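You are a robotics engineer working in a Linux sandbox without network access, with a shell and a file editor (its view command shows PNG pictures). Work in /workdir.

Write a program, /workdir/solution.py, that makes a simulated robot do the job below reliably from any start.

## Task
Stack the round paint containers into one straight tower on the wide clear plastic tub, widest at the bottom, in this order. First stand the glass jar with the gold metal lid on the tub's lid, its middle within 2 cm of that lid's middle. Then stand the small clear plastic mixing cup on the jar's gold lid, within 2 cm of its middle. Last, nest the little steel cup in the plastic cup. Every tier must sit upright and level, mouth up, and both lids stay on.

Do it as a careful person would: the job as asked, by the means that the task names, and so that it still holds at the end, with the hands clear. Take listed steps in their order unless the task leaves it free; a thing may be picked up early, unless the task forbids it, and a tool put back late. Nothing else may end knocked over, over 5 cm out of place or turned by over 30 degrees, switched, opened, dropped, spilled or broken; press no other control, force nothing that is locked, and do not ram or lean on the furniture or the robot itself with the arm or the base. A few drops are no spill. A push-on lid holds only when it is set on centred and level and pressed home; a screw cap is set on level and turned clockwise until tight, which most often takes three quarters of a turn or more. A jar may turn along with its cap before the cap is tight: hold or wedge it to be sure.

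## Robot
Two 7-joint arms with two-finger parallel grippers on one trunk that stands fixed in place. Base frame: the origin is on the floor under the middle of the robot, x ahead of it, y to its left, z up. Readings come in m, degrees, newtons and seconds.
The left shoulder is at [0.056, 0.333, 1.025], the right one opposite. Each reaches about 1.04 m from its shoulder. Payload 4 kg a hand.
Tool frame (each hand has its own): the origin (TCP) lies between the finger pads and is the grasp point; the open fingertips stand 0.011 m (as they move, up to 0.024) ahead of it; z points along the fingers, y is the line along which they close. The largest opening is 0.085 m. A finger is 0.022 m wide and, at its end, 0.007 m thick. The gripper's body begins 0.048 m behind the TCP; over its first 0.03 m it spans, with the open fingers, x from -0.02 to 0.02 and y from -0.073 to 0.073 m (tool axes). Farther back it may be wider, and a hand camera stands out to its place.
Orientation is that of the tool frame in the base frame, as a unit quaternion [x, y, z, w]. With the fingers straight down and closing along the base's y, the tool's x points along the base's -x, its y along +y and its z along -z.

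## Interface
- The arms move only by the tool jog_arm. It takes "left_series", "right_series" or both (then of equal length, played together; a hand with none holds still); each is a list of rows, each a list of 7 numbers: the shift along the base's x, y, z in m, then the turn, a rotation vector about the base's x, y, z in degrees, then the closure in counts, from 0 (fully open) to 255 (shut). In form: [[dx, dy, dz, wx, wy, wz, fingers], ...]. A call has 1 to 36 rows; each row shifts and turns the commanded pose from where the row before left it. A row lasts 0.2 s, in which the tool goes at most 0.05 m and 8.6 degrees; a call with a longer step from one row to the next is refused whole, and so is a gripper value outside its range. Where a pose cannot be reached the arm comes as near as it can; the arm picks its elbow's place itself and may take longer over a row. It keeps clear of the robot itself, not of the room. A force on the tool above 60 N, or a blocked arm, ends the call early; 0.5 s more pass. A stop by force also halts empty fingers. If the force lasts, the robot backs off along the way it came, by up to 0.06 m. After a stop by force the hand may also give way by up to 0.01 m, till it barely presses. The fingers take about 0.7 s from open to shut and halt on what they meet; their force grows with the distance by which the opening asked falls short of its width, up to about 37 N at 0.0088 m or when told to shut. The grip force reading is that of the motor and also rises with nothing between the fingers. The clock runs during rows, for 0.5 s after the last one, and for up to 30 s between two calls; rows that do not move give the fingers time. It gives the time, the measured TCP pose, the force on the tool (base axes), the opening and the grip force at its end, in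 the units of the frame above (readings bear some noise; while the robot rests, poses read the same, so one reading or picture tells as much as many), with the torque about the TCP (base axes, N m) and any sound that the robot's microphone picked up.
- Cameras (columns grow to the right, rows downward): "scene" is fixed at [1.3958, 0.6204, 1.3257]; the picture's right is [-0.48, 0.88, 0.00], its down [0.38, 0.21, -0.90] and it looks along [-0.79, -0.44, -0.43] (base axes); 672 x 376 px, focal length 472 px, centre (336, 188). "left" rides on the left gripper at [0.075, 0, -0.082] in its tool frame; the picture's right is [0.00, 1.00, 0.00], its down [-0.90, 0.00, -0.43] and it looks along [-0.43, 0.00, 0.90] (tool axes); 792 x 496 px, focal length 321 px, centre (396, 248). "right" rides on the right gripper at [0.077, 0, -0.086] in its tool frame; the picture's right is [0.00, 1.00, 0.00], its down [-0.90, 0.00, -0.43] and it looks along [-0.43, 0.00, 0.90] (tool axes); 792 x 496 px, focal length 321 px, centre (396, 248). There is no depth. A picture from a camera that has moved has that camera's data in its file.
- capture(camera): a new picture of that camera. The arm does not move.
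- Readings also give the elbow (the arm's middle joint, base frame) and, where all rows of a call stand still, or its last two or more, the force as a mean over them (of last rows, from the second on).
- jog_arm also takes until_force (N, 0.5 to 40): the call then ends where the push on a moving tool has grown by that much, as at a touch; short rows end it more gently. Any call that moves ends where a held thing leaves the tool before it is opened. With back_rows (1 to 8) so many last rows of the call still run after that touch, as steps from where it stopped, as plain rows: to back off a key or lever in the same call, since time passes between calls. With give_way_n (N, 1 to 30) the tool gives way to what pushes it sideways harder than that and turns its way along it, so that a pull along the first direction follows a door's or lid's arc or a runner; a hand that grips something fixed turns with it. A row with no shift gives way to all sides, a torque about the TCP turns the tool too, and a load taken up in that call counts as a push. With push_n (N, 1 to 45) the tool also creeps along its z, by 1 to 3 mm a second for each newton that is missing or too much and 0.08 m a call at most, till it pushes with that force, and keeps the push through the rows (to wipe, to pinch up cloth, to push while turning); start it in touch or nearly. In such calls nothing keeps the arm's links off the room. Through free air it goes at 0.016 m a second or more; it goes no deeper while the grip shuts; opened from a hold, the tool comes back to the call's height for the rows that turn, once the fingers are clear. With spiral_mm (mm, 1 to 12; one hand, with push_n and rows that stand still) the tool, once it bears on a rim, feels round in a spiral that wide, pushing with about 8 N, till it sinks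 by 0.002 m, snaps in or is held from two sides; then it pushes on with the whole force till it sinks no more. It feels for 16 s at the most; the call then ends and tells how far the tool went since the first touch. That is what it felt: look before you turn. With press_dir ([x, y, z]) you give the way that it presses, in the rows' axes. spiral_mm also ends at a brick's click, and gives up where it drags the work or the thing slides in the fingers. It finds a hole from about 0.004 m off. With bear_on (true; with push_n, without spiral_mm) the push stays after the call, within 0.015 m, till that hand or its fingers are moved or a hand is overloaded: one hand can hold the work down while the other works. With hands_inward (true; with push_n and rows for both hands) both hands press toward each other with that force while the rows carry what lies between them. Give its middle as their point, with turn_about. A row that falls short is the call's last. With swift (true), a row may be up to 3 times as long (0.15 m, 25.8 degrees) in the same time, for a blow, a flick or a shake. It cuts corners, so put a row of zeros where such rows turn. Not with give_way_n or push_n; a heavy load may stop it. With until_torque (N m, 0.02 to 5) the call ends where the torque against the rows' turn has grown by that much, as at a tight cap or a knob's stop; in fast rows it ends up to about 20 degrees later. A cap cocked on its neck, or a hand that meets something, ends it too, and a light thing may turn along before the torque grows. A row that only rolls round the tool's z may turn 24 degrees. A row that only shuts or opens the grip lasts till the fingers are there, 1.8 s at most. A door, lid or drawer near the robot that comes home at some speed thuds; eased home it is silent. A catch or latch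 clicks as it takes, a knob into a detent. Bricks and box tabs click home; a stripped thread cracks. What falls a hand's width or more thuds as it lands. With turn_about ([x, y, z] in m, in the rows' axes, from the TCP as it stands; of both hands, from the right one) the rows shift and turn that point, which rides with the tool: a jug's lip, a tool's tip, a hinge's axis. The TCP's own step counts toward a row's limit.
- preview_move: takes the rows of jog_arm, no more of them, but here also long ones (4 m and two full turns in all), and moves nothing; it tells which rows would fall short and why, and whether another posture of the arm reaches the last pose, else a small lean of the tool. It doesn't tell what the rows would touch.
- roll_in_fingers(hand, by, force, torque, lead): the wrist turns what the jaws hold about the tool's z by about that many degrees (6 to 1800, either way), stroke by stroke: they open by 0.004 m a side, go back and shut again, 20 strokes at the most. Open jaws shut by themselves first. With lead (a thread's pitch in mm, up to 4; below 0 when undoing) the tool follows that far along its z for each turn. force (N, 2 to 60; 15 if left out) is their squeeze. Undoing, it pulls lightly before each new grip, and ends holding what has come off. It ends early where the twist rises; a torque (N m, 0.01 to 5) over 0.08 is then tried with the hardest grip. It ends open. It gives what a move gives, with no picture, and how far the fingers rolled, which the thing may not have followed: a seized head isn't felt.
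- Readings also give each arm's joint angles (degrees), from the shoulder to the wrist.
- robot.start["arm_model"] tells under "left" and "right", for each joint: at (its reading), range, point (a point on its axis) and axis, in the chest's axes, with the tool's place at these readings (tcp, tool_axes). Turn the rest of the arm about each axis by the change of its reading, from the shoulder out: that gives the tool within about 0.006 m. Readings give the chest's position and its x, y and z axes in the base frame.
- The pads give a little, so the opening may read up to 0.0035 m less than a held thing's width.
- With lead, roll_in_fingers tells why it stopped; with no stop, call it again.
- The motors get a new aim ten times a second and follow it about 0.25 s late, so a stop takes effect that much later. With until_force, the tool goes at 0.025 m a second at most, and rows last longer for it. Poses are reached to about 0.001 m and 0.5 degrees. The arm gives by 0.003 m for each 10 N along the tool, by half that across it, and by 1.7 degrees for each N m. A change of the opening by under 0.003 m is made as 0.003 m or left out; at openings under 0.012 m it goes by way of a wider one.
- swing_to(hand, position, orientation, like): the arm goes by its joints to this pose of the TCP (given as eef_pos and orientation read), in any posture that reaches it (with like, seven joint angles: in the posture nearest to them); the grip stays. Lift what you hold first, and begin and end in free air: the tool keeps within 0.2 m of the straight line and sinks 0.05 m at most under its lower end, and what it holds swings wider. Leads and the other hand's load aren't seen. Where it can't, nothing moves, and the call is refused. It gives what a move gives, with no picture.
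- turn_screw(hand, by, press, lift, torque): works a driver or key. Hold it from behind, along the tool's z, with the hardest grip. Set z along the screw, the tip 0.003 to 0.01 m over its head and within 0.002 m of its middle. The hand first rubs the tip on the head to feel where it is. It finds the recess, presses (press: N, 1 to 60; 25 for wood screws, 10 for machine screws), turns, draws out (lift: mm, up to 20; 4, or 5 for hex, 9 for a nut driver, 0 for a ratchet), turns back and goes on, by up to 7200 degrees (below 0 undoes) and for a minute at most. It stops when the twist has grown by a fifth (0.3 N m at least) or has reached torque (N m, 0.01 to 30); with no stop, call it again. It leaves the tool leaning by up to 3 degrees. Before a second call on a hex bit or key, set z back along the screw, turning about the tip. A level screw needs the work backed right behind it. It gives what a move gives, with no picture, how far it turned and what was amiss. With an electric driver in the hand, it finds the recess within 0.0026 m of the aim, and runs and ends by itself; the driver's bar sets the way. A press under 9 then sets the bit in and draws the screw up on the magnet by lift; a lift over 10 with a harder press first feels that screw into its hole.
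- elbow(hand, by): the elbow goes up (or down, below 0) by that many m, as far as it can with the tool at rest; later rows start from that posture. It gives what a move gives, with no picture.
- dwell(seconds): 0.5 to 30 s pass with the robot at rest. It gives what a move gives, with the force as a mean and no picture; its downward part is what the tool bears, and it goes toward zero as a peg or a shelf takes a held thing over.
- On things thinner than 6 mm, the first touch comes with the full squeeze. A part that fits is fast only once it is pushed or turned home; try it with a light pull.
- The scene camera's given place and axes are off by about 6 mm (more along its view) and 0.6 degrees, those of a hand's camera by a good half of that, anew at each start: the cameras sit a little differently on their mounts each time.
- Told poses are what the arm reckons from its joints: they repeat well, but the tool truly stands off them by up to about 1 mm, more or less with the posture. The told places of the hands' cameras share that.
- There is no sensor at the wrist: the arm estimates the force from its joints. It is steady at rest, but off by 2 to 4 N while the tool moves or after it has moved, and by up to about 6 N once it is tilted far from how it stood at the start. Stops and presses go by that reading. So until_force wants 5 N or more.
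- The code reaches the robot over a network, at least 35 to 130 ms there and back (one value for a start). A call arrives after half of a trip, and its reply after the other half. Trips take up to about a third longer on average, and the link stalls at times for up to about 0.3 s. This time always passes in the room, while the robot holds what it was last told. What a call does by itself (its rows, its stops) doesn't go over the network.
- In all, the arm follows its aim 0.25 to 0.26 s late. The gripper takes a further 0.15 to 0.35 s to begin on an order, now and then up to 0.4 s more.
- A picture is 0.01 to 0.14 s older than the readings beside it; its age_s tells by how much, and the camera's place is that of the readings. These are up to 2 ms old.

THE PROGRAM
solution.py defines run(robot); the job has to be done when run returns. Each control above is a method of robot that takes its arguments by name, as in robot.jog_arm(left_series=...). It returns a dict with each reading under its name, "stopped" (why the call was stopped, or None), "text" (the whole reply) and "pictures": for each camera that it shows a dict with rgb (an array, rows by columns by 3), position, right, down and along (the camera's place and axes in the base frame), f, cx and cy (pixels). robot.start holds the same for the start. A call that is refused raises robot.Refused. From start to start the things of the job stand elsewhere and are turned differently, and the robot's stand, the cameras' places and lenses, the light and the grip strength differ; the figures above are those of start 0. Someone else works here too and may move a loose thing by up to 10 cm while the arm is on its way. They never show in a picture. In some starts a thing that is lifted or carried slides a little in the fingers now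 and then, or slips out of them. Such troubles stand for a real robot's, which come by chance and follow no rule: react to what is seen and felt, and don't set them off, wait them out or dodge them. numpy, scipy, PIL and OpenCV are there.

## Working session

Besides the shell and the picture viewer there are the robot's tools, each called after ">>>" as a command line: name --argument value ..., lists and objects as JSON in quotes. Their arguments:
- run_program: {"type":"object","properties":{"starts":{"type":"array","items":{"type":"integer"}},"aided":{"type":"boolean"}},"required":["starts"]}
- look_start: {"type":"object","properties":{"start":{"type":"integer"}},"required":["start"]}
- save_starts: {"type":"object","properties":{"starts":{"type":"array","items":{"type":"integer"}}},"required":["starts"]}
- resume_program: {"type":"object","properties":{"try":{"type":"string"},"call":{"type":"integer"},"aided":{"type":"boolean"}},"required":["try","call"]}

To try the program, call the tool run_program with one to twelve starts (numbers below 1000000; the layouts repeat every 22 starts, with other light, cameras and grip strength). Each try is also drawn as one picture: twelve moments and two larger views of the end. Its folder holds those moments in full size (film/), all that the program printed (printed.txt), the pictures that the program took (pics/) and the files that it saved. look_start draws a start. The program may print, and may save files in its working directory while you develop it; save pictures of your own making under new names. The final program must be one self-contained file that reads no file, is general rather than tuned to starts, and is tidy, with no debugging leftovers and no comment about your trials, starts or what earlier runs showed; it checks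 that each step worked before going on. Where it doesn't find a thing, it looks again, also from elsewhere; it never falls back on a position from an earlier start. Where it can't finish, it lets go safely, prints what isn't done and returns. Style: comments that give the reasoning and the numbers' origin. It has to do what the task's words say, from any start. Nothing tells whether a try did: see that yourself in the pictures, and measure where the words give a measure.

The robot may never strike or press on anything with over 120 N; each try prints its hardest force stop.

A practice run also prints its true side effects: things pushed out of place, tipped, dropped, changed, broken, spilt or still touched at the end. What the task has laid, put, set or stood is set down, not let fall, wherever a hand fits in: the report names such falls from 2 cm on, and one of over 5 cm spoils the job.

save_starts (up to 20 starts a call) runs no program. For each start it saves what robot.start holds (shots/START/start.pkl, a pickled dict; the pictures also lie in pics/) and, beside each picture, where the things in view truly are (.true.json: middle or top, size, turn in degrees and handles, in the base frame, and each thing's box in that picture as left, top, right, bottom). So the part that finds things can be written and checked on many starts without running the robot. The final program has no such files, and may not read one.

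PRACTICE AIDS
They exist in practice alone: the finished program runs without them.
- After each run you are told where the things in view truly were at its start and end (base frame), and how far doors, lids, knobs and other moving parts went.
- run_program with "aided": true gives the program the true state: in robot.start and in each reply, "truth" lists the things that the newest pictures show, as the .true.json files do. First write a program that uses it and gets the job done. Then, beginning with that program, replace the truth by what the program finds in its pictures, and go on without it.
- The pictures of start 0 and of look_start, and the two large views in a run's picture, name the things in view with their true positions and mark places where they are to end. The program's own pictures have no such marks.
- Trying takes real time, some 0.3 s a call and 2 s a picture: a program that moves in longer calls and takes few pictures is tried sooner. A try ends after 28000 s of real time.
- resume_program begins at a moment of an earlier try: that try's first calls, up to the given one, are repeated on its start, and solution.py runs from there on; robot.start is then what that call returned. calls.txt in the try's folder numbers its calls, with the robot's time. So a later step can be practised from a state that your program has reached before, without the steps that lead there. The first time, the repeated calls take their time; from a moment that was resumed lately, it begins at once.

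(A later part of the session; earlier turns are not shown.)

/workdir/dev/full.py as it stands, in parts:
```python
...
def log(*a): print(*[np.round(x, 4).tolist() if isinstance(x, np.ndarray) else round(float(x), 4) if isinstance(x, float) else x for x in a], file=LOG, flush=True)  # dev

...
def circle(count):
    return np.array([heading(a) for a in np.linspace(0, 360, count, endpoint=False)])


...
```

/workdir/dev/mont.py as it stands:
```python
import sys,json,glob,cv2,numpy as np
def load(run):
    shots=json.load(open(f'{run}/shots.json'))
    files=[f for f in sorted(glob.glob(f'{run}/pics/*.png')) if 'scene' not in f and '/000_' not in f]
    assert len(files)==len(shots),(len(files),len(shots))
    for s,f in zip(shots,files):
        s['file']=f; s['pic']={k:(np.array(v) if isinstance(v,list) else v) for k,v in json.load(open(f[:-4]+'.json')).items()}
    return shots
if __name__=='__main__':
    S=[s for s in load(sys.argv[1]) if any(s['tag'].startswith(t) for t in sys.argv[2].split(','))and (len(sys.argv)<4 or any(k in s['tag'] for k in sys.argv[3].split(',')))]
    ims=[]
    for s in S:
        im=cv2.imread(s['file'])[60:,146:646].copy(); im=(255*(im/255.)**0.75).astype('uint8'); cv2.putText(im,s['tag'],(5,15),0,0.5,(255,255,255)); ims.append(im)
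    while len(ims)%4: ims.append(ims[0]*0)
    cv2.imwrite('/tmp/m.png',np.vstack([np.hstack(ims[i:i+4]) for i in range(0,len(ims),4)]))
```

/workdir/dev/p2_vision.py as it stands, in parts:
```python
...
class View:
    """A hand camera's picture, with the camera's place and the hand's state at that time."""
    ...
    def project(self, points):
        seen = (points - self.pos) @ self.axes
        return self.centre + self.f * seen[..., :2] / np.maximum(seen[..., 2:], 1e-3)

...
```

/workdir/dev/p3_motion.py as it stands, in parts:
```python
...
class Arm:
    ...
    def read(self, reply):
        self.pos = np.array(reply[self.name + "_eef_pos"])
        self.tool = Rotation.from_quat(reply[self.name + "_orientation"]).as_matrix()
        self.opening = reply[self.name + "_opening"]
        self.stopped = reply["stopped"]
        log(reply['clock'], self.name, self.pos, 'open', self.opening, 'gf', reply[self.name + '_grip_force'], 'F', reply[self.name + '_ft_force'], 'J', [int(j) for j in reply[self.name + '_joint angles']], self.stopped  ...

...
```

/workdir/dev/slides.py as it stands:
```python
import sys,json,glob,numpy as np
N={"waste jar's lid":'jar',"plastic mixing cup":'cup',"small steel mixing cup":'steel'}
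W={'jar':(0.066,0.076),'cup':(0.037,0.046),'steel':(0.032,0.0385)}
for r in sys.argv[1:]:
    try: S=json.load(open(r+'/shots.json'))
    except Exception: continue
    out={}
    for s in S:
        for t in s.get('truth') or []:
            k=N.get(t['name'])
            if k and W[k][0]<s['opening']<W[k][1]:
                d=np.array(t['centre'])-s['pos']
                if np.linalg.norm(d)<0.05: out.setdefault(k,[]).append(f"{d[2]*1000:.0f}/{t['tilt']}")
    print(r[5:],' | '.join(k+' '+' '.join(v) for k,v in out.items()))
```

>>> run_program --starts '[33,34,35,36,37,38,39,40,42,43,26,25]' --aided true

```text
start 33: the program ran to its end; ended at 189 s after 104 calls; force stops 0; side effects: none; picture: runs/017_start33/film.png
truly, at the start (base frame, m): waste paint jar middle [0.688, -0.1, 0.85], turned 67.0 degrees; rinsing tub's lid middle [0.548, 0.001, 0.887], turned -25.0 degrees; plastic mixing cup middle [0.726, 0.109, 0.821], turned 169.0 degrees; waste jar's lid middle [0.688, -0.1, 0.897], turned 67.0 degrees; small steel mixing cup middle [0.725, 0.234, 0.81], turned -10.0 degrees; rinsing tub middle [0.548, 0.001, 0.843], turned -25.0 degrees
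truly, at the end (base frame, m): waste paint jar middle [0.547, 0.0, 0.938], turned 81.0 degrees; rinsing tub's lid middle [0.548, 0.001, 0.887], turned -25.0 degrees; plastic mixing cup middle [0.547, -0.001, 1.012], turned 152.0 degrees; waste jar's lid middle [0.547, 0.0, 0.985], turned 81.0 degrees; small steel mixing cup middle [0.547, -0.001, 1.02], turned -28.0 degrees
[('plastic', 0), ('small s', 0)]

start 34: the program ran to its end; ended at 195 s after 106 calls; force stops 0; side effects: none; picture: runs/017_start34/film.png
truly, at the start (base frame, m): waste paint jar middle [0.776, 0.106, 0.85], turned 86.0 degrees; rinsing tub's lid middle [0.654, 0.051, 0.887], turned -152.0 degrees; plastic mixing cup middle [0.556, 0.313, 0.821], turned -101.0 degrees; waste jar's lid middle [0.776, 0.106, 0.897], turned 86.0 degrees; small steel mixing cup middle [0.763, 0.252, 0.81], turned -114.0 degrees; rinsing tub middle [0.654, 0.051, 0.843], turned -152.0 degrees
truly, at the end (base frame, m): waste paint jar middle [0.654, 0.051, 0.938], turned 68.0 degrees; rinsing tub's lid middle [0.654, 0.051, 0.887], turned -152.0 degrees; plastic mixing cup middle [0.653, 0.05, 1.012], turned -132.0 degrees; waste jar's lid middle [0.654, 0.051, 0.985], turned 68.0 degrees; small steel mixing cup middle [0.653, 0.05, 1.02], turned -132.0 degrees
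[('plastic', 0), ('small s', 3)]

start 35: the program ran to its end; ended at 184 s after 98 calls; force stops 0; side effects: none; picture: runs/017_start35/film.png
truly, at the start (base frame, m): waste paint jar middle [0.69, -0.295, 0.85], turned -143.0 degrees; rinsing tub's lid middle [0.742, 0.199, 0.887], turned 94.0 degrees; plastic mixing cup middle [0.568, 0.29, 0.821], turned 10.0 degrees; waste jar's lid middle [0.69, -0.295, 0.897], turned -143.0 degrees; small steel mixing cup middle [0.645, 0.038, 0.81], turned -118.0 degrees
truly, at the end (base frame, m): waste paint jar middle [0.742, 0.201, 0.938], turned -109.0 degrees; rinsing tub's lid middle [0.742, 0.199, 0.887], turned 94.0 degrees; plastic mixing cup middle [0.742, 0.2, 1.012], turned -13.0 degrees; waste jar's lid middle [0.742, 0.201, 0.985], turned -109.0 degrees; small steel mixing cup middle [0.741, 0.2, 1.024], turned -97.0 degrees
[('plastic', 0), ('small s', 2)]

start 36: the program ran to its end; ended at 220 s after 117 calls; force stops 0; side effects: none; picture: runs/017_start36/film.png
truly, at the start (base frame, m): waste paint jar middle [0.733, -0.192, 0.85], turned 151.0 degrees; rinsing tub's lid middle [0.581, -0.094, 0.887], turned 40.0 degrees; plastic mixing cup middle [0.688, 0.191, 0.821], turned -128.0 degrees; waste jar's lid middle [0.733, -0.192, 0.897], turned 151.0 degrees; small steel mixing cup middle [0.895, -0.024, 0.81], turned 153.0 degrees; rinsing tub middle [0.581, -0.094, 0.843], turned 40.0 degrees
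truly, at the end (base frame, m): waste paint jar middle [0.581, -0.094, 0.938], turned 164.0 degrees; rinsing tub's lid middle [0.581, -0.094, 0.887], turned 40.0 degrees; plastic mixing cup middle [0.581, -0.094, 1.012], turned -153.0 degrees; waste jar's lid middle [0.581, -0.094, 0.985], turned 164.0 degrees; small steel mixing cup middle [0.581, -0.094, 1.02], turned 135.0 degrees
[('plastic', 0), ('small s', 1)]

start 37: the program ran to its end; ended at 177 s after 100 calls; force stops 0; side effects: none; picture: runs/017_start37/film.png
truly, at the start (base frame, m): waste paint jar middle [0.718, -0.353, 0.85], turned 54.0 degrees; rinsing tub's lid middle [0.634, 0.09, 0.887], turned 108.0 degrees; plastic mixing cup middle [0.465, 0.012, 0.821], turned 151.0 degrees; waste jar's lid middle [0.718, -0.353, 0.897], turned 54.0 degrees; small steel mixing cup middle [0.766, -0.053, 0.81], turned -110.0 degrees; rinsing tub middle [0.634, 0.09, 0.843], turned 108.0 degrees; china pot of red paint middle [0.74, -0.19, 0.815], turned -90.0 degrees
truly, at the end (base frame, m): waste paint jar middle [0.634, 0.089, 0.938], turned 91.0 degrees; rinsing tub's lid middle [0.634, 0.09, 0.887], turned 108.0 degrees; plastic mixing cup middle [0.634, 0.088, 1.012], turned 116.0 degrees; waste jar's lid middle [0.634, 0.089, 0.985], turned 91.0 degrees; small steel mixing cup middle [0.633, 0.088, 1.019], turned -100.0 degrees
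[('plastic', 0), ('small s', 2)]

start 38: the program ran to its end; ended at 159 s after 76 calls; force stops 0; side effects: waste jar is still touched; picture: runs/017_start38/film.png
truly, at the start (base frame, m): waste paint jar middle [0.804, -0.203, 0.85], turned 50.0 degrees; rinsing tub's lid middle [0.773, 0.103, 0.887], turned 165.0 degrees; plastic mixing cup middle [0.623, 0.314, 0.821], turned 128.0 degrees; waste jar's lid middle [0.804, -0.203, 0.897], turned 50.0 degrees; small steel mixing cup middle [0.873, 0.338, 0.81], turned -80.0 degrees
truly, at the end (base frame, m): waste paint jar middle [0.699, 0.054, 0.991], turned 83.0 degrees; rinsing tub's lid middle [0.773, 0.103, 0.887], turned 165.0 degrees; plastic mixing cup middle [0.623, 0.314, 0.821], turned 128.0 degrees; waste jar's lid middle [0.697, 0.053, 1.038], turned 83.0 degrees; small steel mixing cup middle [0.873, 0.338, 0.81], turned -80.0 degrees; rinsing tub middle [0.773, 0.103, 0.843], turned 165.0 degrees; china pot of red paint middle [0.84, -0.04, 0.815], turned -90.0 degrees; white test panel middle [0.86, 0.26, 0.802], turned -84.0 degrees; clean stirring stick middle [0.925, -0.08, 0.801], turned -94.0 degrees; clean stirring stick middle [0.941, -0.082, 0.801], turned -91.0 degrees; clean stirring stick middle [0.957, -0.084, 0.801], turned -88.0 degrees; clean stirring stick middle [0.973, -0.086, 0.801], turned -85.0 degrees; airbrush stand middle [0.94, -0.22, 0.867], turned -90.0 degrees
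the right arm's move ended early (stopped in row 6 (right hand): the held thing left the tool; the commanded pose is now the measured one); trying again
the right arm's move ended early (reach); trying again
stopping: the right arm's move ended early (reach)
could not withdraw: the right arm's move ended early (reach)
not done: the jar is not on the tub
not done: the plastic cup is not on the jar
not done: the steel cup is not on the plastic cup
[('plastic', 0), ('small s', 0)]

start 39: the program ran to its end; ended at 210 s after 115 calls; force stops 0; side effects: none; picture: runs/017_start39/film.png
truly, at the start (base frame, m): waste paint jar middle [0.653, -0.252, 0.85], turned -114.0 degrees; rinsing tub's lid middle [0.643, -0.101, 0.887], turned -106.0 degrees; plastic mixing cup middle [0.557, 0.005, 0.821], turned 145.0 degrees; waste jar's lid middle [0.653, -0.252, 0.897], turned -114.0 degrees; small steel mixing cup middle [0.687, 0.155, 0.81], turned 76.0 degrees; rinsing tub middle [0.643, -0.101, 0.843], turned -106.0 degrees
truly, at the end (base frame, m): waste paint jar middle [0.642, -0.102, 0.938], turned -110.0 degrees; rinsing tub's lid middle [0.643, -0.101, 0.887], turned -106.0 degrees; plastic mixing cup middle [0.641, -0.101, 1.012], turned 168.0 degrees; waste jar's lid middle [0.642, -0.102, 0.985], turned -110.0 degrees; small steel mixing cup middle [0.641, -0.101, 1.02], turned 60.0 degrees
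[('plastic', 0), ('small s', 3)]

start 40: the program ran to its end; ended at 198 s after 108 calls; force stops 0; side effects: none; picture: runs/017_start40/film.png
truly, at the start (base frame, m): waste paint jar middle [0.63, -0.369, 0.85], turned -25.0 degrees; rinsing tub's lid middle [0.592, 0.016, 0.887], turned 115.0 degrees; plastic mixing cup middle [0.551, 0.159, 0.821], turned -35.0 degrees; waste jar's lid middle [0.63, -0.369, 0.897], turned -25.0 degrees; small steel mixing cup middle [0.899, 0.046, 0.81], turned -151.0 degrees; rinsing tub middle [0.592, 0.016, 0.843], turned 115.0 degrees
truly, at the end (base frame, m): waste paint jar middle [0.592, 0.016, 0.938], turned 8.0 degrees; rinsing tub's lid middle [0.592, 0.016, 0.887], turned 115.0 degrees; plastic mixing cup middle [0.593, 0.016, 1.012], turned -11.0 degrees; waste jar's lid middle [0.592, 0.016, 0.985], turned 8.0 degrees; small steel mixing cup middle [0.593, 0.016, 1.024], turned -172.0 degrees
[('plastic', 0), ('small s', 1)]

start 42: the program ran to its end; ended at 187 s after 99 calls; force stops 0; side effects: none; picture: runs/017_start42/film.png
truly, at the start (base frame, m): waste paint jar middle [0.56, -0.274, 0.85], turned -105.0 degrees; rinsing tub's lid middle [0.553, 0.048, 0.887], turned 96.0 degrees; plastic mixing cup middle [0.775, 0.172, 0.821], turned -155.0 degrees; waste jar's lid middle [0.56, -0.274, 0.897], turned -105.0 degrees; small steel mixing cup middle [0.817, 0.026, 0.81], turned 106.0 degrees; rinsing tub middle [0.553, 0.048, 0.843], turned 96.0 degrees
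truly, at the end (base frame, m): waste paint jar middle [0.552, 0.047, 0.938], turned -84.0 degrees; rinsing tub's lid middle [0.553, 0.048, 0.887], turned 96.0 degrees; plastic mixing cup middle [0.552, 0.047, 1.012], turned -174.0 degrees; waste jar's lid middle [0.552, 0.047, 0.985], turned -84.0 degrees; small steel mixing cup middle [0.552, 0.047, 1.02], turned 114.0 degrees
truly, parts that move: outlet pressure needle turns from -135 (shut) to 135 (open) degrees: -63 at the start, -63 to -63 on the way, -63 at the end; pressure regulator knob turns from 0 (shut) to 300 (open) degrees: 120 at the start, 120 to 120 on the way, 120 at the end
[('plastic', 0), ('small s', 1)]

start 43: the program ran to its end; ended at 185 s after 105 calls; force stops 0; side effects: none; picture: runs/017_start43/film.png
truly, at the start (base frame, m): waste paint jar middle [0.71, -0.261, 0.85], turned 67.0 degrees; rinsing tub's lid middle [0.637, 0.085, 0.887], turned 50.0 degrees; plastic mixing cup middle [0.551, 0.258, 0.821], turned -61.0 degrees; waste jar's lid middle [0.71, -0.261, 0.897], turned 67.0 degrees; small steel mixing cup middle [0.746, 0.237, 0.81], turned 78.0 degrees; rinsing tub middle [0.637, 0.085, 0.843], turned 50.0 degrees
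truly, at the end (base frame, m): waste paint jar middle [0.635, 0.084, 0.938], turned 97.0 degrees; rinsing tub's lid middle [0.637, 0.085, 0.887], turned 50.0 degrees; plastic mixing cup middle [0.634, 0.085, 1.012], turned -80.0 degrees; waste jar's lid middle [0.635, 0.084, 0.985], turned 97.0 degrees; small steel mixing cup middle [0.634, 0.085, 1.02], turned 64.0 degrees
truly, parts that move: outlet pressure needle turns from -135 (shut) to 135 (open) degrees: -63 at the start, -63 to -63 on the way, -63 at the end; pressure regulator knob turns from 0 (shut) to 300 (open) degrees: 120 at the start, 120 to 120 on the way, 120 at the end; airbrush trigger slides from 0 (shut) to 2 (open) mm: -0 at the start, -0 to -0 on the way, -0 at the end
[('plastic', 0), ('small s', 3)]

start 26: the program ran to its end; ended at 189 s after 93 calls; force stops 0; side effects: waste jar tipped; picture: runs/017_start26/film.png
truly, at the start (base frame, m): waste paint jar middle [0.72, -0.179, 0.85], turned -31.0 degrees; rinsing tub's lid middle [0.624, 0.088, 0.887], turned -43.0 degrees; plastic mixing cup middle [0.724, 0.225, 0.821], turned -152.0 degrees; waste jar's lid middle [0.72, -0.179, 0.897], turned -31.0 degrees; small steel mixing cup middle [0.94, 0.118, 0.81], turned 138.0 degrees; rinsing tub middle [0.624, 0.088, 0.843], turned -43.0 degrees
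truly, at the end (base frame, m): waste paint jar middle [0.696, -0.097, 0.836], turned 15.0 degrees; rinsing tub's lid middle [0.624, 0.088, 0.887], turned -43.0 degrees; plastic mixing cup middle [0.724, 0.225, 0.821], turned -152.0 degrees; waste jar's lid middle [0.684, -0.051, 0.836], turned 15.0 degrees; small steel mixing cup middle [0.94, 0.118, 0.81], turned 138.0 degrees
the right arm's move ended early (stopped in row 5 (right hand): the held thing left the tool; the commanded pose is now the measured one); trying again
stopping: cannot find the jar
not done: the jar is not on the tub
not done: the plastic cup is not on the jar
not done: the steel cup is not on the plastic cup
[('plastic', 0), ('small s', 0)]

start 25: the program ran to its end; ended at 186 s after 102 calls; force stops 0; side effects: none; picture: runs/017_start25/film.png
truly, at the start (base frame, m): waste paint jar middle [0.81, -0.239, 0.85], turned -25.0 degrees; rinsing tub's lid middle [0.719, -0.002, 0.887], turned 81.0 degrees; plastic mixing cup middle [0.596, 0.101, 0.821], turned -33.0 degrees; waste jar's lid middle [0.81, -0.239, 0.897], turned -25.0 degrees; small steel mixing cup middle [0.676, -0.102, 0.81], turned 87.0 degrees; rinsing tub middle [0.719, -0.002, 0.843], turned 81.0 degrees
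truly, at the end (base frame, m): waste paint jar middle [0.719, -0.003, 0.938], turned -5.0 degrees; rinsing tub's lid middle [0.719, -0.002, 0.887], turned 81.0 degrees; plastic mixing cup middle [0.719, -0.003, 1.012], turned -48.0 degrees; waste jar's lid middle [0.719, -0.003, 0.985], turned -5.0 degrees; small steel mixing cup middle [0.718, -0.003, 1.02], turned 60.0 degrees
[('plastic', 0), ('small s', 4)]
```

```bash
cd /workdir; for s in 38 26; do echo == $s; grep -v "tint\|peak" runs/017_start$s/log.txt | sed -n '/^PLAN/,$p' | cut -c1-260 | sed 's/J \[[^]]*\]//' | awk 'NR>9' | head -$([ $s = 38 ] && echo 70 || echo 26); done; python3 dev/slides.py runs/017*
```

```text
== 38
81.6 right [0.8043, -0.2022, 0.9238] open 0.0851 gf 0.0 F [-1.9, 0.2, -0.6]  
84.4 right [0.8036, -0.2019, 0.8746] open 0.0851 gf 0.0 F [-2.0, 0.0, 1.6]  
  look 10 ('plastic', [0.623, 0.314, 0.821], 0) ('waste j', [0.804, -0.203, 0.897], 0) ('small s', [0.873, 0.338, 0.81], 0)
    rim jar 0.4871 [0.8033, -0.2024, 0.903] [-0.4, -0.1, 0.0]
86.2 right [0.8039, -0.2022, 0.8753] open 0.0722 gf 28.6 F [-1.7, -1.1, 1.8]  
87.7 right [0.8036, -0.2019, 0.9046] open 0.0718 gf 28.8 F [-0.4, 2.6, -2.9]  
  look 11 ('plastic', [0.623, 0.314, 0.821], 0) ('waste j', [0.803, -0.203, 0.926], 0) ('small s', [0.873, 0.338, 0.81], 0)
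    rim jar 0.4818 [0.8031, -0.2017, 0.9303] [-0.3, 0.2, -2.0]
90.9 right [0.8042, -0.2015, 1.0098] open 0.05 gf 0.1 F [-1.6, -1.6, 1.2]  stopped in row 6 (right hand): the held thing left the tool; the commanded pose is now the measured one
SETBACK the right arm's move ended early (stopped in row 6 (right hand): the held thing left the tool; the commanded pose is now the measured one)
91.9 left [0.4004, 0.4194, 1.1498] open 0.0851 gf 0.1 F [-0.5, -0.7, -0.2]  
95.6 right [0.3986, -0.4201, 1.1493] open 0.05 gf 0.0 F [0.0, 1.3, 0.2]  
97.2 right [0.399, -0.4201, 1.1494] open 0.0851 gf 0.1 F [0.1, 1.0, 0.1]  
99.2 left [0.4105, 0.2595, 1.1093] open 0.0851 gf 0.1 F [-1.0, 0.6, 0.0]  
  look 12 ('plastic', [0.623, 0.314, 0.821], 0) ('waste j', [0.802, -0.196, 0.897], 0) ('small s', [0.873, 0.338, 0.81], 0)
102.5 left [0.6108, 0.2095, 1.0995] open 0.0851 gf 0.1 F [0.6, 1.7, 1.3]  
  look 13 ('plastic', [0.623, 0.314, 0.821], 0) ('waste j', [0.802, -0.196, 0.897], 0) ('small s', [0.873, 0.338, 0.81], 0)
104.6 left [0.7204, 0.2597, 1.1006] open 0.0851 gf 0.0 F [-1.1, 1.1, 0.0]  
  look 14 ('plastic', [0.623, 0.314, 0.821], 0) ('waste j', [0.802, -0.196, 0.897], 0) ('small s', [0.873, 0.338, 0.81], 0)
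107.0 left [0.5304, 0.359, 1.1001] open 0.0851 gf 0.0 F [1.7, 0.5, 1.3]  
  look 15 ('plastic', [0.623, 0.314, 0.821], 0) ('waste j', [0.802, -0.196, 0.897], 0) ('small s', [0.873, 0.338, 0.81], 0)
109.4 left [0.4, 0.4195, 1.1498] open 0.0851 gf 0.1 F [-0.1, 1.2, -0.3]  
111.3 right [0.4096, -0.2596, 1.1093] open 0.0851 gf 0.0 F [-2.0, -1.1, -0.2]  
  look 16 ('plastic', [0.623, 0.314, 0.821], 0) ('waste j', [0.802, -0.196, 0.897], 0) ('small s', [0.873, 0.338, 0.81], 0)
114.4 right [0.6105, -0.2096, 1.0998] open 0.0851 gf 0.0 F [-1.4, 2.1, -1.7]  
  look 17 ('plastic', [0.623, 0.314, 0.821], 0) ('waste j', [0.802, -0.196, 0.897], 0) ('small s', [0.873, 0.338, 0.81], 0)
116.6 right [0.7203, -0.2599, 1.0996] open 0.0851 gf 0.1 F [-1.1, 0.1, -1.0]  
  look 18 ('plastic', [0.623, 0.314, 0.821], 0) ('waste j', [0.802, -0.196, 0.897], 0) ('small s', [0.873, 0.338, 0.81], 0)
118.9 right [0.5294, -0.3601, 1.0992] open 0.0851 gf 0.0 F [-0.5, -0.3, -0.5]  
  look 19 ('plastic', [0.623, 0.314, 0.821], 0) ('waste j', [0.802, -0.196, 0.897], 0) ('small s', [0.873, 0.338, 0.81], 0)
121.3 right [0.3995, -0.4195, 1.1491] open 0.0851 gf 0.2 F [-2.0, 0.9, -0.3]  
LOCATE jar [0.8011, -0.1956, 0.903]
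PLAN jar 0.7348 right 40 10.449
131.3 right [0.3998, -0.4196, 1.1494] open 0.0851 gf 0.1 F [-1.9, 0.7, -0.5]  
135.0 right [0.8, -0.1955, 0.991] open 0.0851 gf 0.1 F [-2.9, -0.9, -1.0]  
136.0 right [0.8, -0.1966, 0.9578] open 0.0851 gf 0.1 F [0.1, 0.4, 0.4]  
  look 20 ('plastic', [0.623, 0.314, 0.821], 0) ('waste j', [0.802, -0.196, 0.897], 0) ('small s', [0.873, 0.338, 0.81], 0)
    rim jar 0.4677 [0.8018, -0.1954, 0.903] [0.7, 0.2, 0.0]
137.4 right [0.8007, -0.1956, 0.9295] open 0.0851 gf 0.0 F [-1.0, -0.2, 0.0]  
  look 21 ('plastic', [0.623, 0.314, 0.821], 0) ('waste j', [0.802, -0.196, 0.897], 0) ('small s', [0.873, 0.338, 0.81], 0)
    rim jar 0.4805 [0.8018, -0.1954, 0.903] [0.0, 0.0, 0.0]
138.6 right [0.8012, -0.1955, 0.924] open 0.0851 gf 0.0 F [-1.5, 0.9, 0.7]  
141.4 right [0.801, -0.1962, 0.8745] open 0.0851 gf 0.1 F [-1.4, 0.7, 0.5]  
142.5 right [0.8017, -0.1954, 0.8759] open 0.0851 gf 0.1 F [-1.8, 0.9, 0.2]  
  look 22 ('plastic', [0.623, 0.314, 0.821], 0) ('waste j', [0.802, -0.196, 0.897], 0) ('small s', [0.873, 0.338, 0.81], 0)
    rim jar 0.4937 [0.8013, -0.1956, 0.903] [-0.6, -0.2, 0.0]
144.3 right [0.8019, -0.1956, 0.8762] open 0.0699 gf 28.9 F [-1.9, 0.5, 0.7]  
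145.9 right [0.802, -0.1957, 0.9064] open 0.0699 gf 28.5 F [-1.1, 1.4, -2.5]  
  look 23 ('plastic', [0.623, 0.314, 0.821], 0) ('waste j', [0.802, -0.196, 0.927], 0) ('small s', [0.873, 0.338, 0.81], 0)
    rim jar 0.5181 [0.8021, -0.195, 0.9312] [0.0, 0.8, -2.0]
149.4 right [0.801, -0.1948, 1.0438] open 0.0699 gf 28.8 F [-2.0, -0.3, -3.0]  
151.9 right [0.6779, 0.0458, 1.0438] open 0.0699 gf 29.3 F [-0.8, 1.2, -1.2]  
153.1 right [0.6779, 0.0455, 0.9811] open 0.0699 gf 28.9 F [-1.7, 2.5, -0.5]  
  look 24 ('plastic', [0.623, 0.314, 0.821], 0) ('waste j', [0.679, 0.045, 1.002], 0) ('small s', [0.873, 0.338, 0.81], 0)
    rim tub 0.5078 [0.7717, 0.1028, 0.888] [-0.4, -0.7, 0.0]
  look 25 ('plastic', [0.623, 0.314, 0.821], 0) ('waste j', [0.679, 0.045, 1.002], 0) ('small s', [0.873, 0.338, 0.81], 0)
    rim jar 0.4679 [0.6787, 0.046, 1.0059] [1.0, -0.1, 0.0]
156.1 right [0.6988, 0.0566, 0.9811] open 0.0699 gf 29.0 F [-2.1, 0.7, -1.8]  
SETBACK the right arm's move ended early (reach)
157.4 right [0.6985, 0.0553, 1.0124] open 0.0699 gf 28.8 F [-1.2, 2.2, -3.2]  
158.4 right [0.6983, 0.054, 1.0217] open 0.0699 gf 28.8 F [0.6, 2.3, -3.0]  
== 26
77.9 right [0.7204, -0.179, 0.9228] open 0.0851 gf 0.1 F [-1.3, 3.3, 0.6]  
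81.0 right [0.7203, -0.1788, 0.8719] open 0.0851 gf 0.0 F [-0.8, 3.0, 0.8]  
  look 10 ('plastic', [0.724, 0.225, 0.821], 0) ('waste j', [0.72, -0.179, 0.897], 0) ('small s', [0.94, 0.118, 0.81], 0)
    rim jar 0.4848 [0.72, -0.1796, 0.903] [-0.4, -0.7, 0.0]
82.8 right [0.7205, -0.1791, 0.8726] open 0.0717 gf 25.1 F [-0.5, 2.6, 0.6]  
84.3 right [0.7202, -0.1782, 0.9019] open 0.0717 gf 24.6 F [-0.7, 2.2, -1.1]  
  look 11 ('plastic', [0.724, 0.225, 0.821], 0) ('waste j', [0.72, -0.178, 0.927], 0) ('small s', [0.94, 0.118, 0.81], 0)
    rim jar 0.4155 [0.7195, -0.1784, 0.9323] [-0.7, -0.3, 0.0]
87.0 right [0.7201, -0.1782, 0.9884] open 0.0504 gf 0.0 F [-1.7, 2.9, 0.1]  stopped in row 5 (right hand): the held thing left the tool; the commanded pose is now the measured one
SETBACK the right arm's move ended early (stopped in row 5 (right hand): the held thing left the tool; the commanded pose is now the measured one)
88.0 left [0.3994, 0.419, 1.1497] open 0.0851 gf 0.0 F [1.3, -0.1, 1.2]  
91.7 right [0.4, -0.4205, 1.1496] open 0.05 gf 0.0 F [0.8, 1.8, -0.4]  
93.3 right [0.4002, -0.4204, 1.1496] open 0.0851 gf 0.0 F [0.5, 1.9, -0.5]  
95.2 left [0.4092, 0.2587, 1.1087] open 0.0851 gf 0.1 F [1.0, 0.5, 0.0]  
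  look 12 ('plastic', [0.724, 0.225, 0.821], 0) ('waste j', [0.684, -0.051, 0.836], 90) ('small s', [0.94, 0.118, 0.81], 0)
98.4 left [0.61, 0.2095, 1.0995] open 0.0851 gf 0.2 F [1.5, 1.5, 1.8]  
  look 13 ('plastic', [0.724, 0.225, 0.821], 0) ('waste j', [0.684, -0.051, 0.836], 90) ('small s', [0.94, 0.118, 0.81], 0)
100.7 left [0.7195, 0.2582, 1.1004] open 0.0851 gf 0.0 F [0.3, 0.7, 0.6]  
  look 14 ('plastic', [0.724, 0.225, 0.821], 0) ('waste j', [0.684, -0.051, 0.836], 90) ('small s', [0.94, 0.118, 0.81], 0)
103.1 left [0.5293, 0.3591, 1.0998] open 0.0851 gf 0.0 F [0.7, 0.8, -0.1]  
  look 15 ('plastic', [0.724, 0.225, 0.821], 0) ('waste j', [0.684, -0.051, 0.836], 90) ('small s', [0.94, 0.118, 0.81], 0)
105.6 left [0.399, 0.4191, 1.1497] open 0.0851 gf 0.1 F [1.7, 0.1, 1.2]  
107.4 right [0.4103, -0.2598, 1.109] open 0.0851 gf 0.0 F [-1.3, 2.8, 1.5]  
  look 16 ('plastic', [0.724, 0.225, 0.821], 0) ('waste j', [0.684, -0.051, 0.836], 90) ('small s', [0.94, 0.118, 0.81], 0)
110.4 right [0.6104, -0.2098, 1.1007] open 0.0851 gf 0.1 F [-1.1, 2.4, 2.2]  
  look 17 ('plastic', [0.724, 0.225, 0.821], 0) ('waste j', [0.684, -0.051, 0.836], 90) ('small s', [0.94, 0.118, 0.81], 0)
017_start25 jar 23/0 24/0 24/0 | cup -22/0 -21/0 -21/0 | steel -23/1 -23/1 -22/1 -21/5
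017_start26 jar 25/0
017_start33 jar 23/0 23/0 24/0 | cup -20/0 -20/0 -19/0 | steel -24/0 -23/0 -23/0 -23/0
017_start34 jar 26/0 26/0 27/0 | cup -20/0 -20/0 -20/0 | steel -23/0 -23/0 -22/0 -23/0
017_start35 jar 20/0 21/0 21/0 | cup -21/0 -21/0 -21/0 | steel -24/0 -23/0 -23/0 -23/0
017_start36 jar 25/0 24/0 24/0 | cup -20/0 -20/0 -20/0 | steel -22/0 -22/0 -22/0 -22/0
017_start37 jar 24/0 24/0 25/0 | cup -21/0 -20/0 -20/0 | steel -24/1 -24/1 -23/1 -24/1
017_start38 jar 21/0 21/0 21/0 21/0
017_start39 jar 24/0 24/0 24/0 | cup -21/0 -21/0 -20/0 | steel -23/1 -23/1 -23/1 -23/1
017_start40 jar 23/0 22/0 23/0 | cup -21/0 -21/0 -21/0 | steel -22/1 -22/1 -22/1 -22/1
017_start42 jar 24/0 24/0 23/0 | cup -20/0 -20/0 -20/0 | steel -23/0 -23/0 -23/0 -23/0
017_start43 jar 24/0 24/0 24/0 | cup -21/0 -22/0 -21/0 | steel -24/0 -24/0 -24/0 -23/0
```

View /workdir/runs/017_start38/film.png

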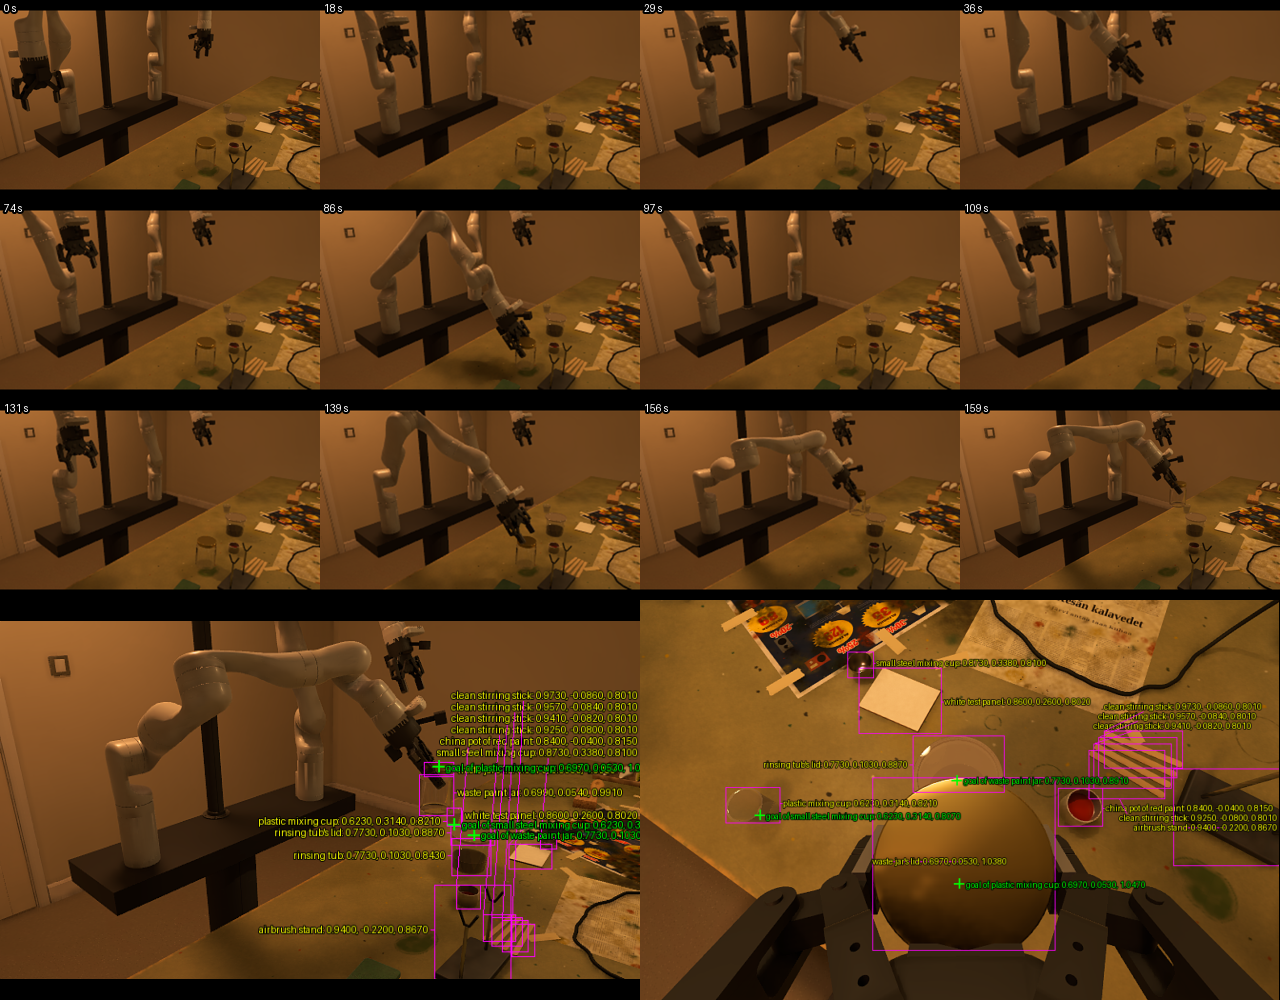

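```bash
cd /workdir; grep " right " runs/017_start38/log.txt | grep " J " | sed 's/open.*J/J/' | cut -c1-120 | awk 'NR<8 || NR>14' | head -40; python3 -c "
import pickle,numpy as np
s=pickle.load(open('shots/0/start.pkl','rb'))
for h in ('left','right'):
  m=s['arm_model'][h]
  for k in m: print(k,np.round(m[k],3).tolist())
"; grep -h "open 0.0[67]" runs/0{08,09,17}*/log.txt | grep "gf [23]" | awk '{print $7,$9}' | uniq | awk '{printf "%s/%s ",$1,$2}' | cut -c1-100
```

```text
0.0 right [0.4474, -0.6024, 1.0747] J [-15, 23, 32, 73, -12, 85, -133] 
8.5 right [0.3998, -0.4195, 1.1504] J [-1, -13, 16, 103, -4, 65, 18] 
34.0 right [0.4397, -0.1993, 1.1092] J [4, -6, -21, 107, 13, 51, -32] 
36.3 right [0.6406, -0.1504, 1.1001] J [-16, 18, -32, 94, -15, 29, 35] 
38.5 right [0.7502, -0.1999, 1.0993] J [17, 28, 4, 72, 10, 40, -19] 
40.9 right [0.5598, -0.3008, 1.0989] J [37, 10, 20, 96, 28, 55, -65] 
43.3 right [0.4003, -0.4202, 1.1496] J [33, -18, 38, 104, 9, 65, 4] 
87.7 right [0.8036, -0.2019, 0.9046] J [21, 46, 21, 80, -44, 20, 36] 
90.9 right [0.8042, -0.2015, 1.0098] J [26, 40, 32, 72, -39, 35, 26] stopped in row 6 (right hand): the held thing left 
95.6 right [0.3986, -0.4201, 1.1493] J [35, -19, 39, 104, 11, 65, 2] 
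97.2 right [0.399, -0.4201, 1.1494] J [35, -19, 38, 104, 11, 65, 2] 
111.3 right [0.4096, -0.2596, 1.1093] J [32, -14, 9, 114, 17, 52, -29] 
114.4 right [0.6105, -0.2096, 1.0998] J [26, 11, 32, 102, -53, 42, 72] 
116.6 right [0.7203, -0.2599, 1.0996] J [40, 27, 51, 82, -32, 40, 17] 
118.9 right [0.5294, -0.3601, 1.0992] J [84, 23, 98, 104, -11, 46, -21] 
121.3 right [0.3995, -0.4195, 1.1491] J [120, 14, 158, 104, -22, 70, 42] 
131.3 right [0.3998, -0.4196, 1.1494] J [120, 14, 158, 104, -21, 70, 42] 
135.0 right [0.8, -0.1955, 0.991] J [167, -43, 141, 75, 46, 33, -29] 
136.0 right [0.8, -0.1966, 0.9578] J [167, -45, 141, 78, 53, 29, -36] 
137.4 right [0.8007, -0.1956, 0.9295] J [167, -48, 141, 79, 60, 27, -41] 
138.6 right [0.8012, -0.1955, 0.924] J [167, -48, 142, 80, 60, 26, -42] 
141.4 right [0.801, -0.1962, 0.8745] J [166, -53, 139, 82, 77, 25, -55] 
142.5 right [0.8017, -0.1954, 0.8759] J [166, -53, 139, 82, 76, 26, -55] 
144.3 right [0.8019, -0.1956, 0.8762] J [166, -53, 139, 82, 76, 26, -55] 
145.9 right [0.802, -0.1957, 0.9064] J [164, -52, 135, 81, 72, 30, -50] 
149.4 right [0.801, -0.1948, 1.0438] J [160, -47, 120, 69, 60, 47, -33] 
151.9 right [0.6779, 0.0458, 1.0438] J [175, -49, 108, 77, 71, 52, -42] 
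153.1 right [0.6779, 0.0455, 0.9811] J [175, -52, 111, 83, 80, 46, -50] 
156.1 right [0.6988, 0.0566, 0.9811] J [175, -67, 90, 78, 96, 65, -48] 
157.4 right [0.6985, 0.0553, 1.0124] J [175, -62, 93, 76, 90, 63, -46] 
158.4 right [0.6983, 0.054, 1.0217] J [175, -61, 94, 75, 88, 62, -45] 
at [-51.69, 27.55, -100.33, 86.2, 27.38, 98.1, 134.22]
range [[-175.0, 175.0], [-126.0, 126.0], [-175.0, 175.0], [2.0, 145.0], [-175.0, 175.0], [-117.0, 117.0], [-175.0, 175.0]]
point [[0.06, 0.33, -0.128], [0.056, 0.333, 0.0], [0.111, 0.414, 0.186], [0.167, 0.486, 0.376], [0.307, 0.335, 0.408], [0.38, 0.26, 0.423], [0.38, 0.26, 0.256]]
axis [[0.0, 0.0, -1.0], [-0.785, 0.62, 0.0], [0.287, 0.363, 0.887], [0.681, 0.573, -0.455], [0.691, -0.709, 0.142], [0.716, 0.698, 0.0], [0.001, -0.0, -1.0]]
0.0716/21.2 0.0716/22.1 0.0716/21.9 0.0716/21.3 0.0716/21.8 0.0716/21.7 0.0716/21.5 0.0714/37.4 0.07Traceback (most recent call last):
  File "<string>", line 6, in <module>
    for k in m: print(k,np.round(m[k],3).tolist())
                        ~~~~~~~~^^^^^^^^
    return _wrapfunc(a, 'round', decimals=decimals, out=out)
    return _wrapit(obj, method, *args, **kwds)
    result = getattr(arr, method)(*args, **kwds)
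numpy._core._exceptions._UFuncOutputCastingError: Cannot cast ufunc 'multiply' output from dtype('float64') to dtype('bool') with casting rule 'same_kind'
```

```bash
cd /workdir; cat > dev/crops.py <<'E'
import sys,cv2,numpy as np
sys.path.insert(0,'dev')
from mont import load
def crops(run,name,idx,half=70,scale=2.0,cols=5):
    S=load('runs/'+run); ims=[]
    for i in idx:
        s=S[i]; t=[t for t in s['truth'] or [] if name in t['name']]
        if not t: continue
        p=s['pic']; c=np.array(t[0]['centre'])-p['position']
        u=int(p['cx']+p['f']*(c@p['right'])/(c@p['along'])); v=int(p['cy']+p['f']*(c@p['down'])/(c@p['along']))
        if not(0<u<792 and 0<v<496): continue
        im=cv2.copyMakeBorder(cv2.imread(s['file']),half,half,half,half,0)
        im=cv2.resize(im[v:v+2*half,u:u+2*half],None,fx=scale,fy=scale,interpolation=cv2.INTER_CUBIC)
        im=(255*(im/255.)**0.7).astype('uint8'); cv2.putText(im,f"{i} {t[0]['tilt']}",(5,15),0,0.5,(255,255,255)); ims.append(im)
    while len(ims)%cols: ims.append(ims[0]*0)
    cv2.imwrite('/tmp/m.png',np.vstack([np.hstack(ims[i:i+cols]) for i in range(0,len(ims),cols)]))
if __name__=='__main__':
    crops(sys.argv[1],sys.argv[2],eval(sys.argv[3]),*[eval(a) for a in sys.argv[4:]])
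E
python3 dev/crops.py 017_start26 "waste paint jar" "range(12,24)" 75 2.0
```

```text
(no output)
```

View /tmp/m.png

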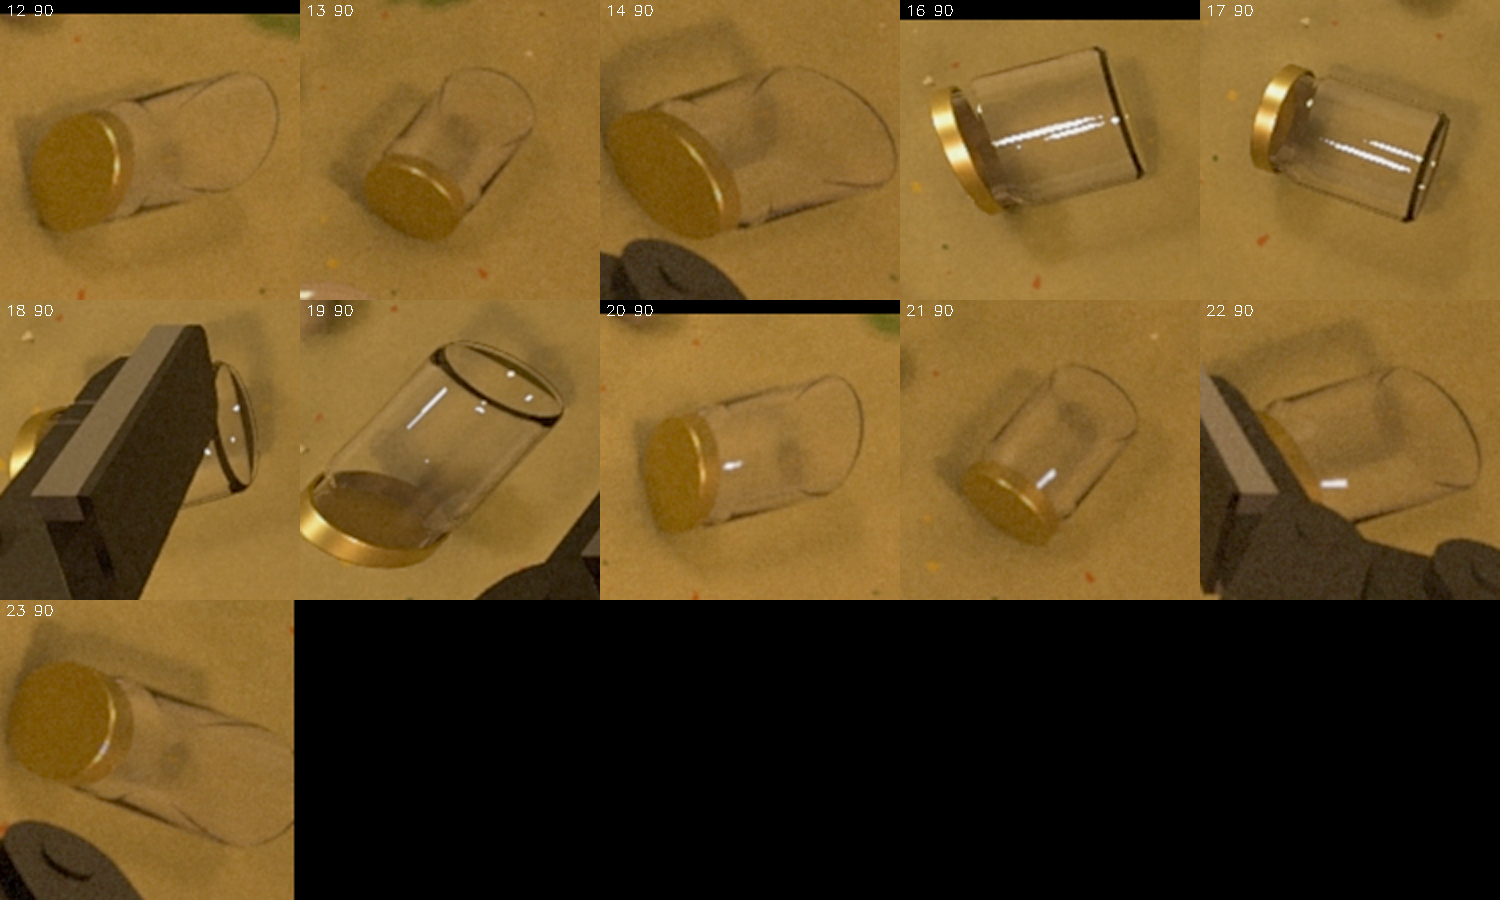

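```bash
cd /workdir; cat > dev/off.py <<'E'
"""offline access to the built program and to saved views"""
import sys,os,types,numpy as np,cv2
sys.path.insert(0,'/workdir/dev')
from mont import load
def module():
    src=''.join(open(f'/workdir/dev/{f}').read() for f in sorted(os.listdir('/workdir/dev')) if f[0]=='p' and f[1].isdigit() and f.endswith('.py'))
    src='\n'.join(l for l in src.split('\n') if not l.endswith('  # dev'))
    m=types.ModuleType('sol'); exec(compile(src,'sol','exec'),m.__dict__); return m
sol=module()
def views(run,idx):
    S=load('/workdir/runs/'+run); out=[]
    mounts={s['cam']:np.array(s['mount']) for s in S}
    for i in idx:
        s=S[i]; p=dict(s['pic']); p['rgb']=cv2.imread(s['file'])[...,::-1]
        v=sol.View(p,np.array(s['pos']),np.array(s['rot']),s['opening'],mounts[s['cam']]); v.truth=s['truth']; v.tag=s['tag']; out.append(v)
    return out
def truth(vs,name):
    for v in vs:
        for t in v.truth or []:
            if t['name']==name: return t
E
cat > dev/lying.py <<'E'
from off import *
import time
from scipy import ndimage
UP,BENCH=sol.UP,sol.BENCH
def edge_field(view,blur):
    gy,gx=np.gradient(cv2.GaussianBlur(np.log(view.rgb+25),(0,0),1.0),axis=(0,1))
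    energy=(gx*gx+gy*gy).sum(2)
    weight=1.7/(energy+np.maximum(4*np.median(energy),0.7*cv2.dilate(energy,np.ones((5,5),np.uint8))))
    f=np.dstack([weight*(gx*gx-gy*gy).sum(2),weight*2*(gx*gy).sum(2)])
    return cv2.GaussianBlur(f,(0,0),blur)
if __name__=='__main__':
    vs=views('017_start26',range(12,20))
    j=np.array(truth(vs,'waste paint jar')['centre']); l=np.array(truth(vs,"waste jar's lid")['centre'])
    a=(l-j)/np.linalg.norm(l-j); foot=j-0.05*a
    e1=np.cross(a,UP); ims=[]
    for v in [vs[i] for i in (0,4,5,7)]:
        im=(255*(v.rgb[...,::-1]/255)**0.7).astype('uint8'); K=5
        im=cv2.resize(im,None,fx=K,fy=K,interpolation=cv2.INTER_CUBIC)
        for h,r in ((0.1025,0.0342),(0.091,0.0342),(0.002,0.0355),(0.08,0.036)):
            t=np.linspace(0,6.283,30)[:,None]
            for p in v.project(foot+h*a+r*(np.cos(t)*e1+np.sin(t)*UP)): cv2.circle(im,tuple(np.round((p+.5)*K-.5).astype(int)),1,(255,0,0),-1)
        u,w=(v.project(j)*K).astype(int); im=cv2.copyMakeBorder(im,350,350,350,350,0); ims.append(im[w+60:w+640,u:u+700])
    cv2.imwrite('/tmp/m.png',np.vstack([np.hstack(ims[:2]),np.hstack(ims[2:])]))
E
cd dev; python3 lying.py
```

```text
(no output)
```

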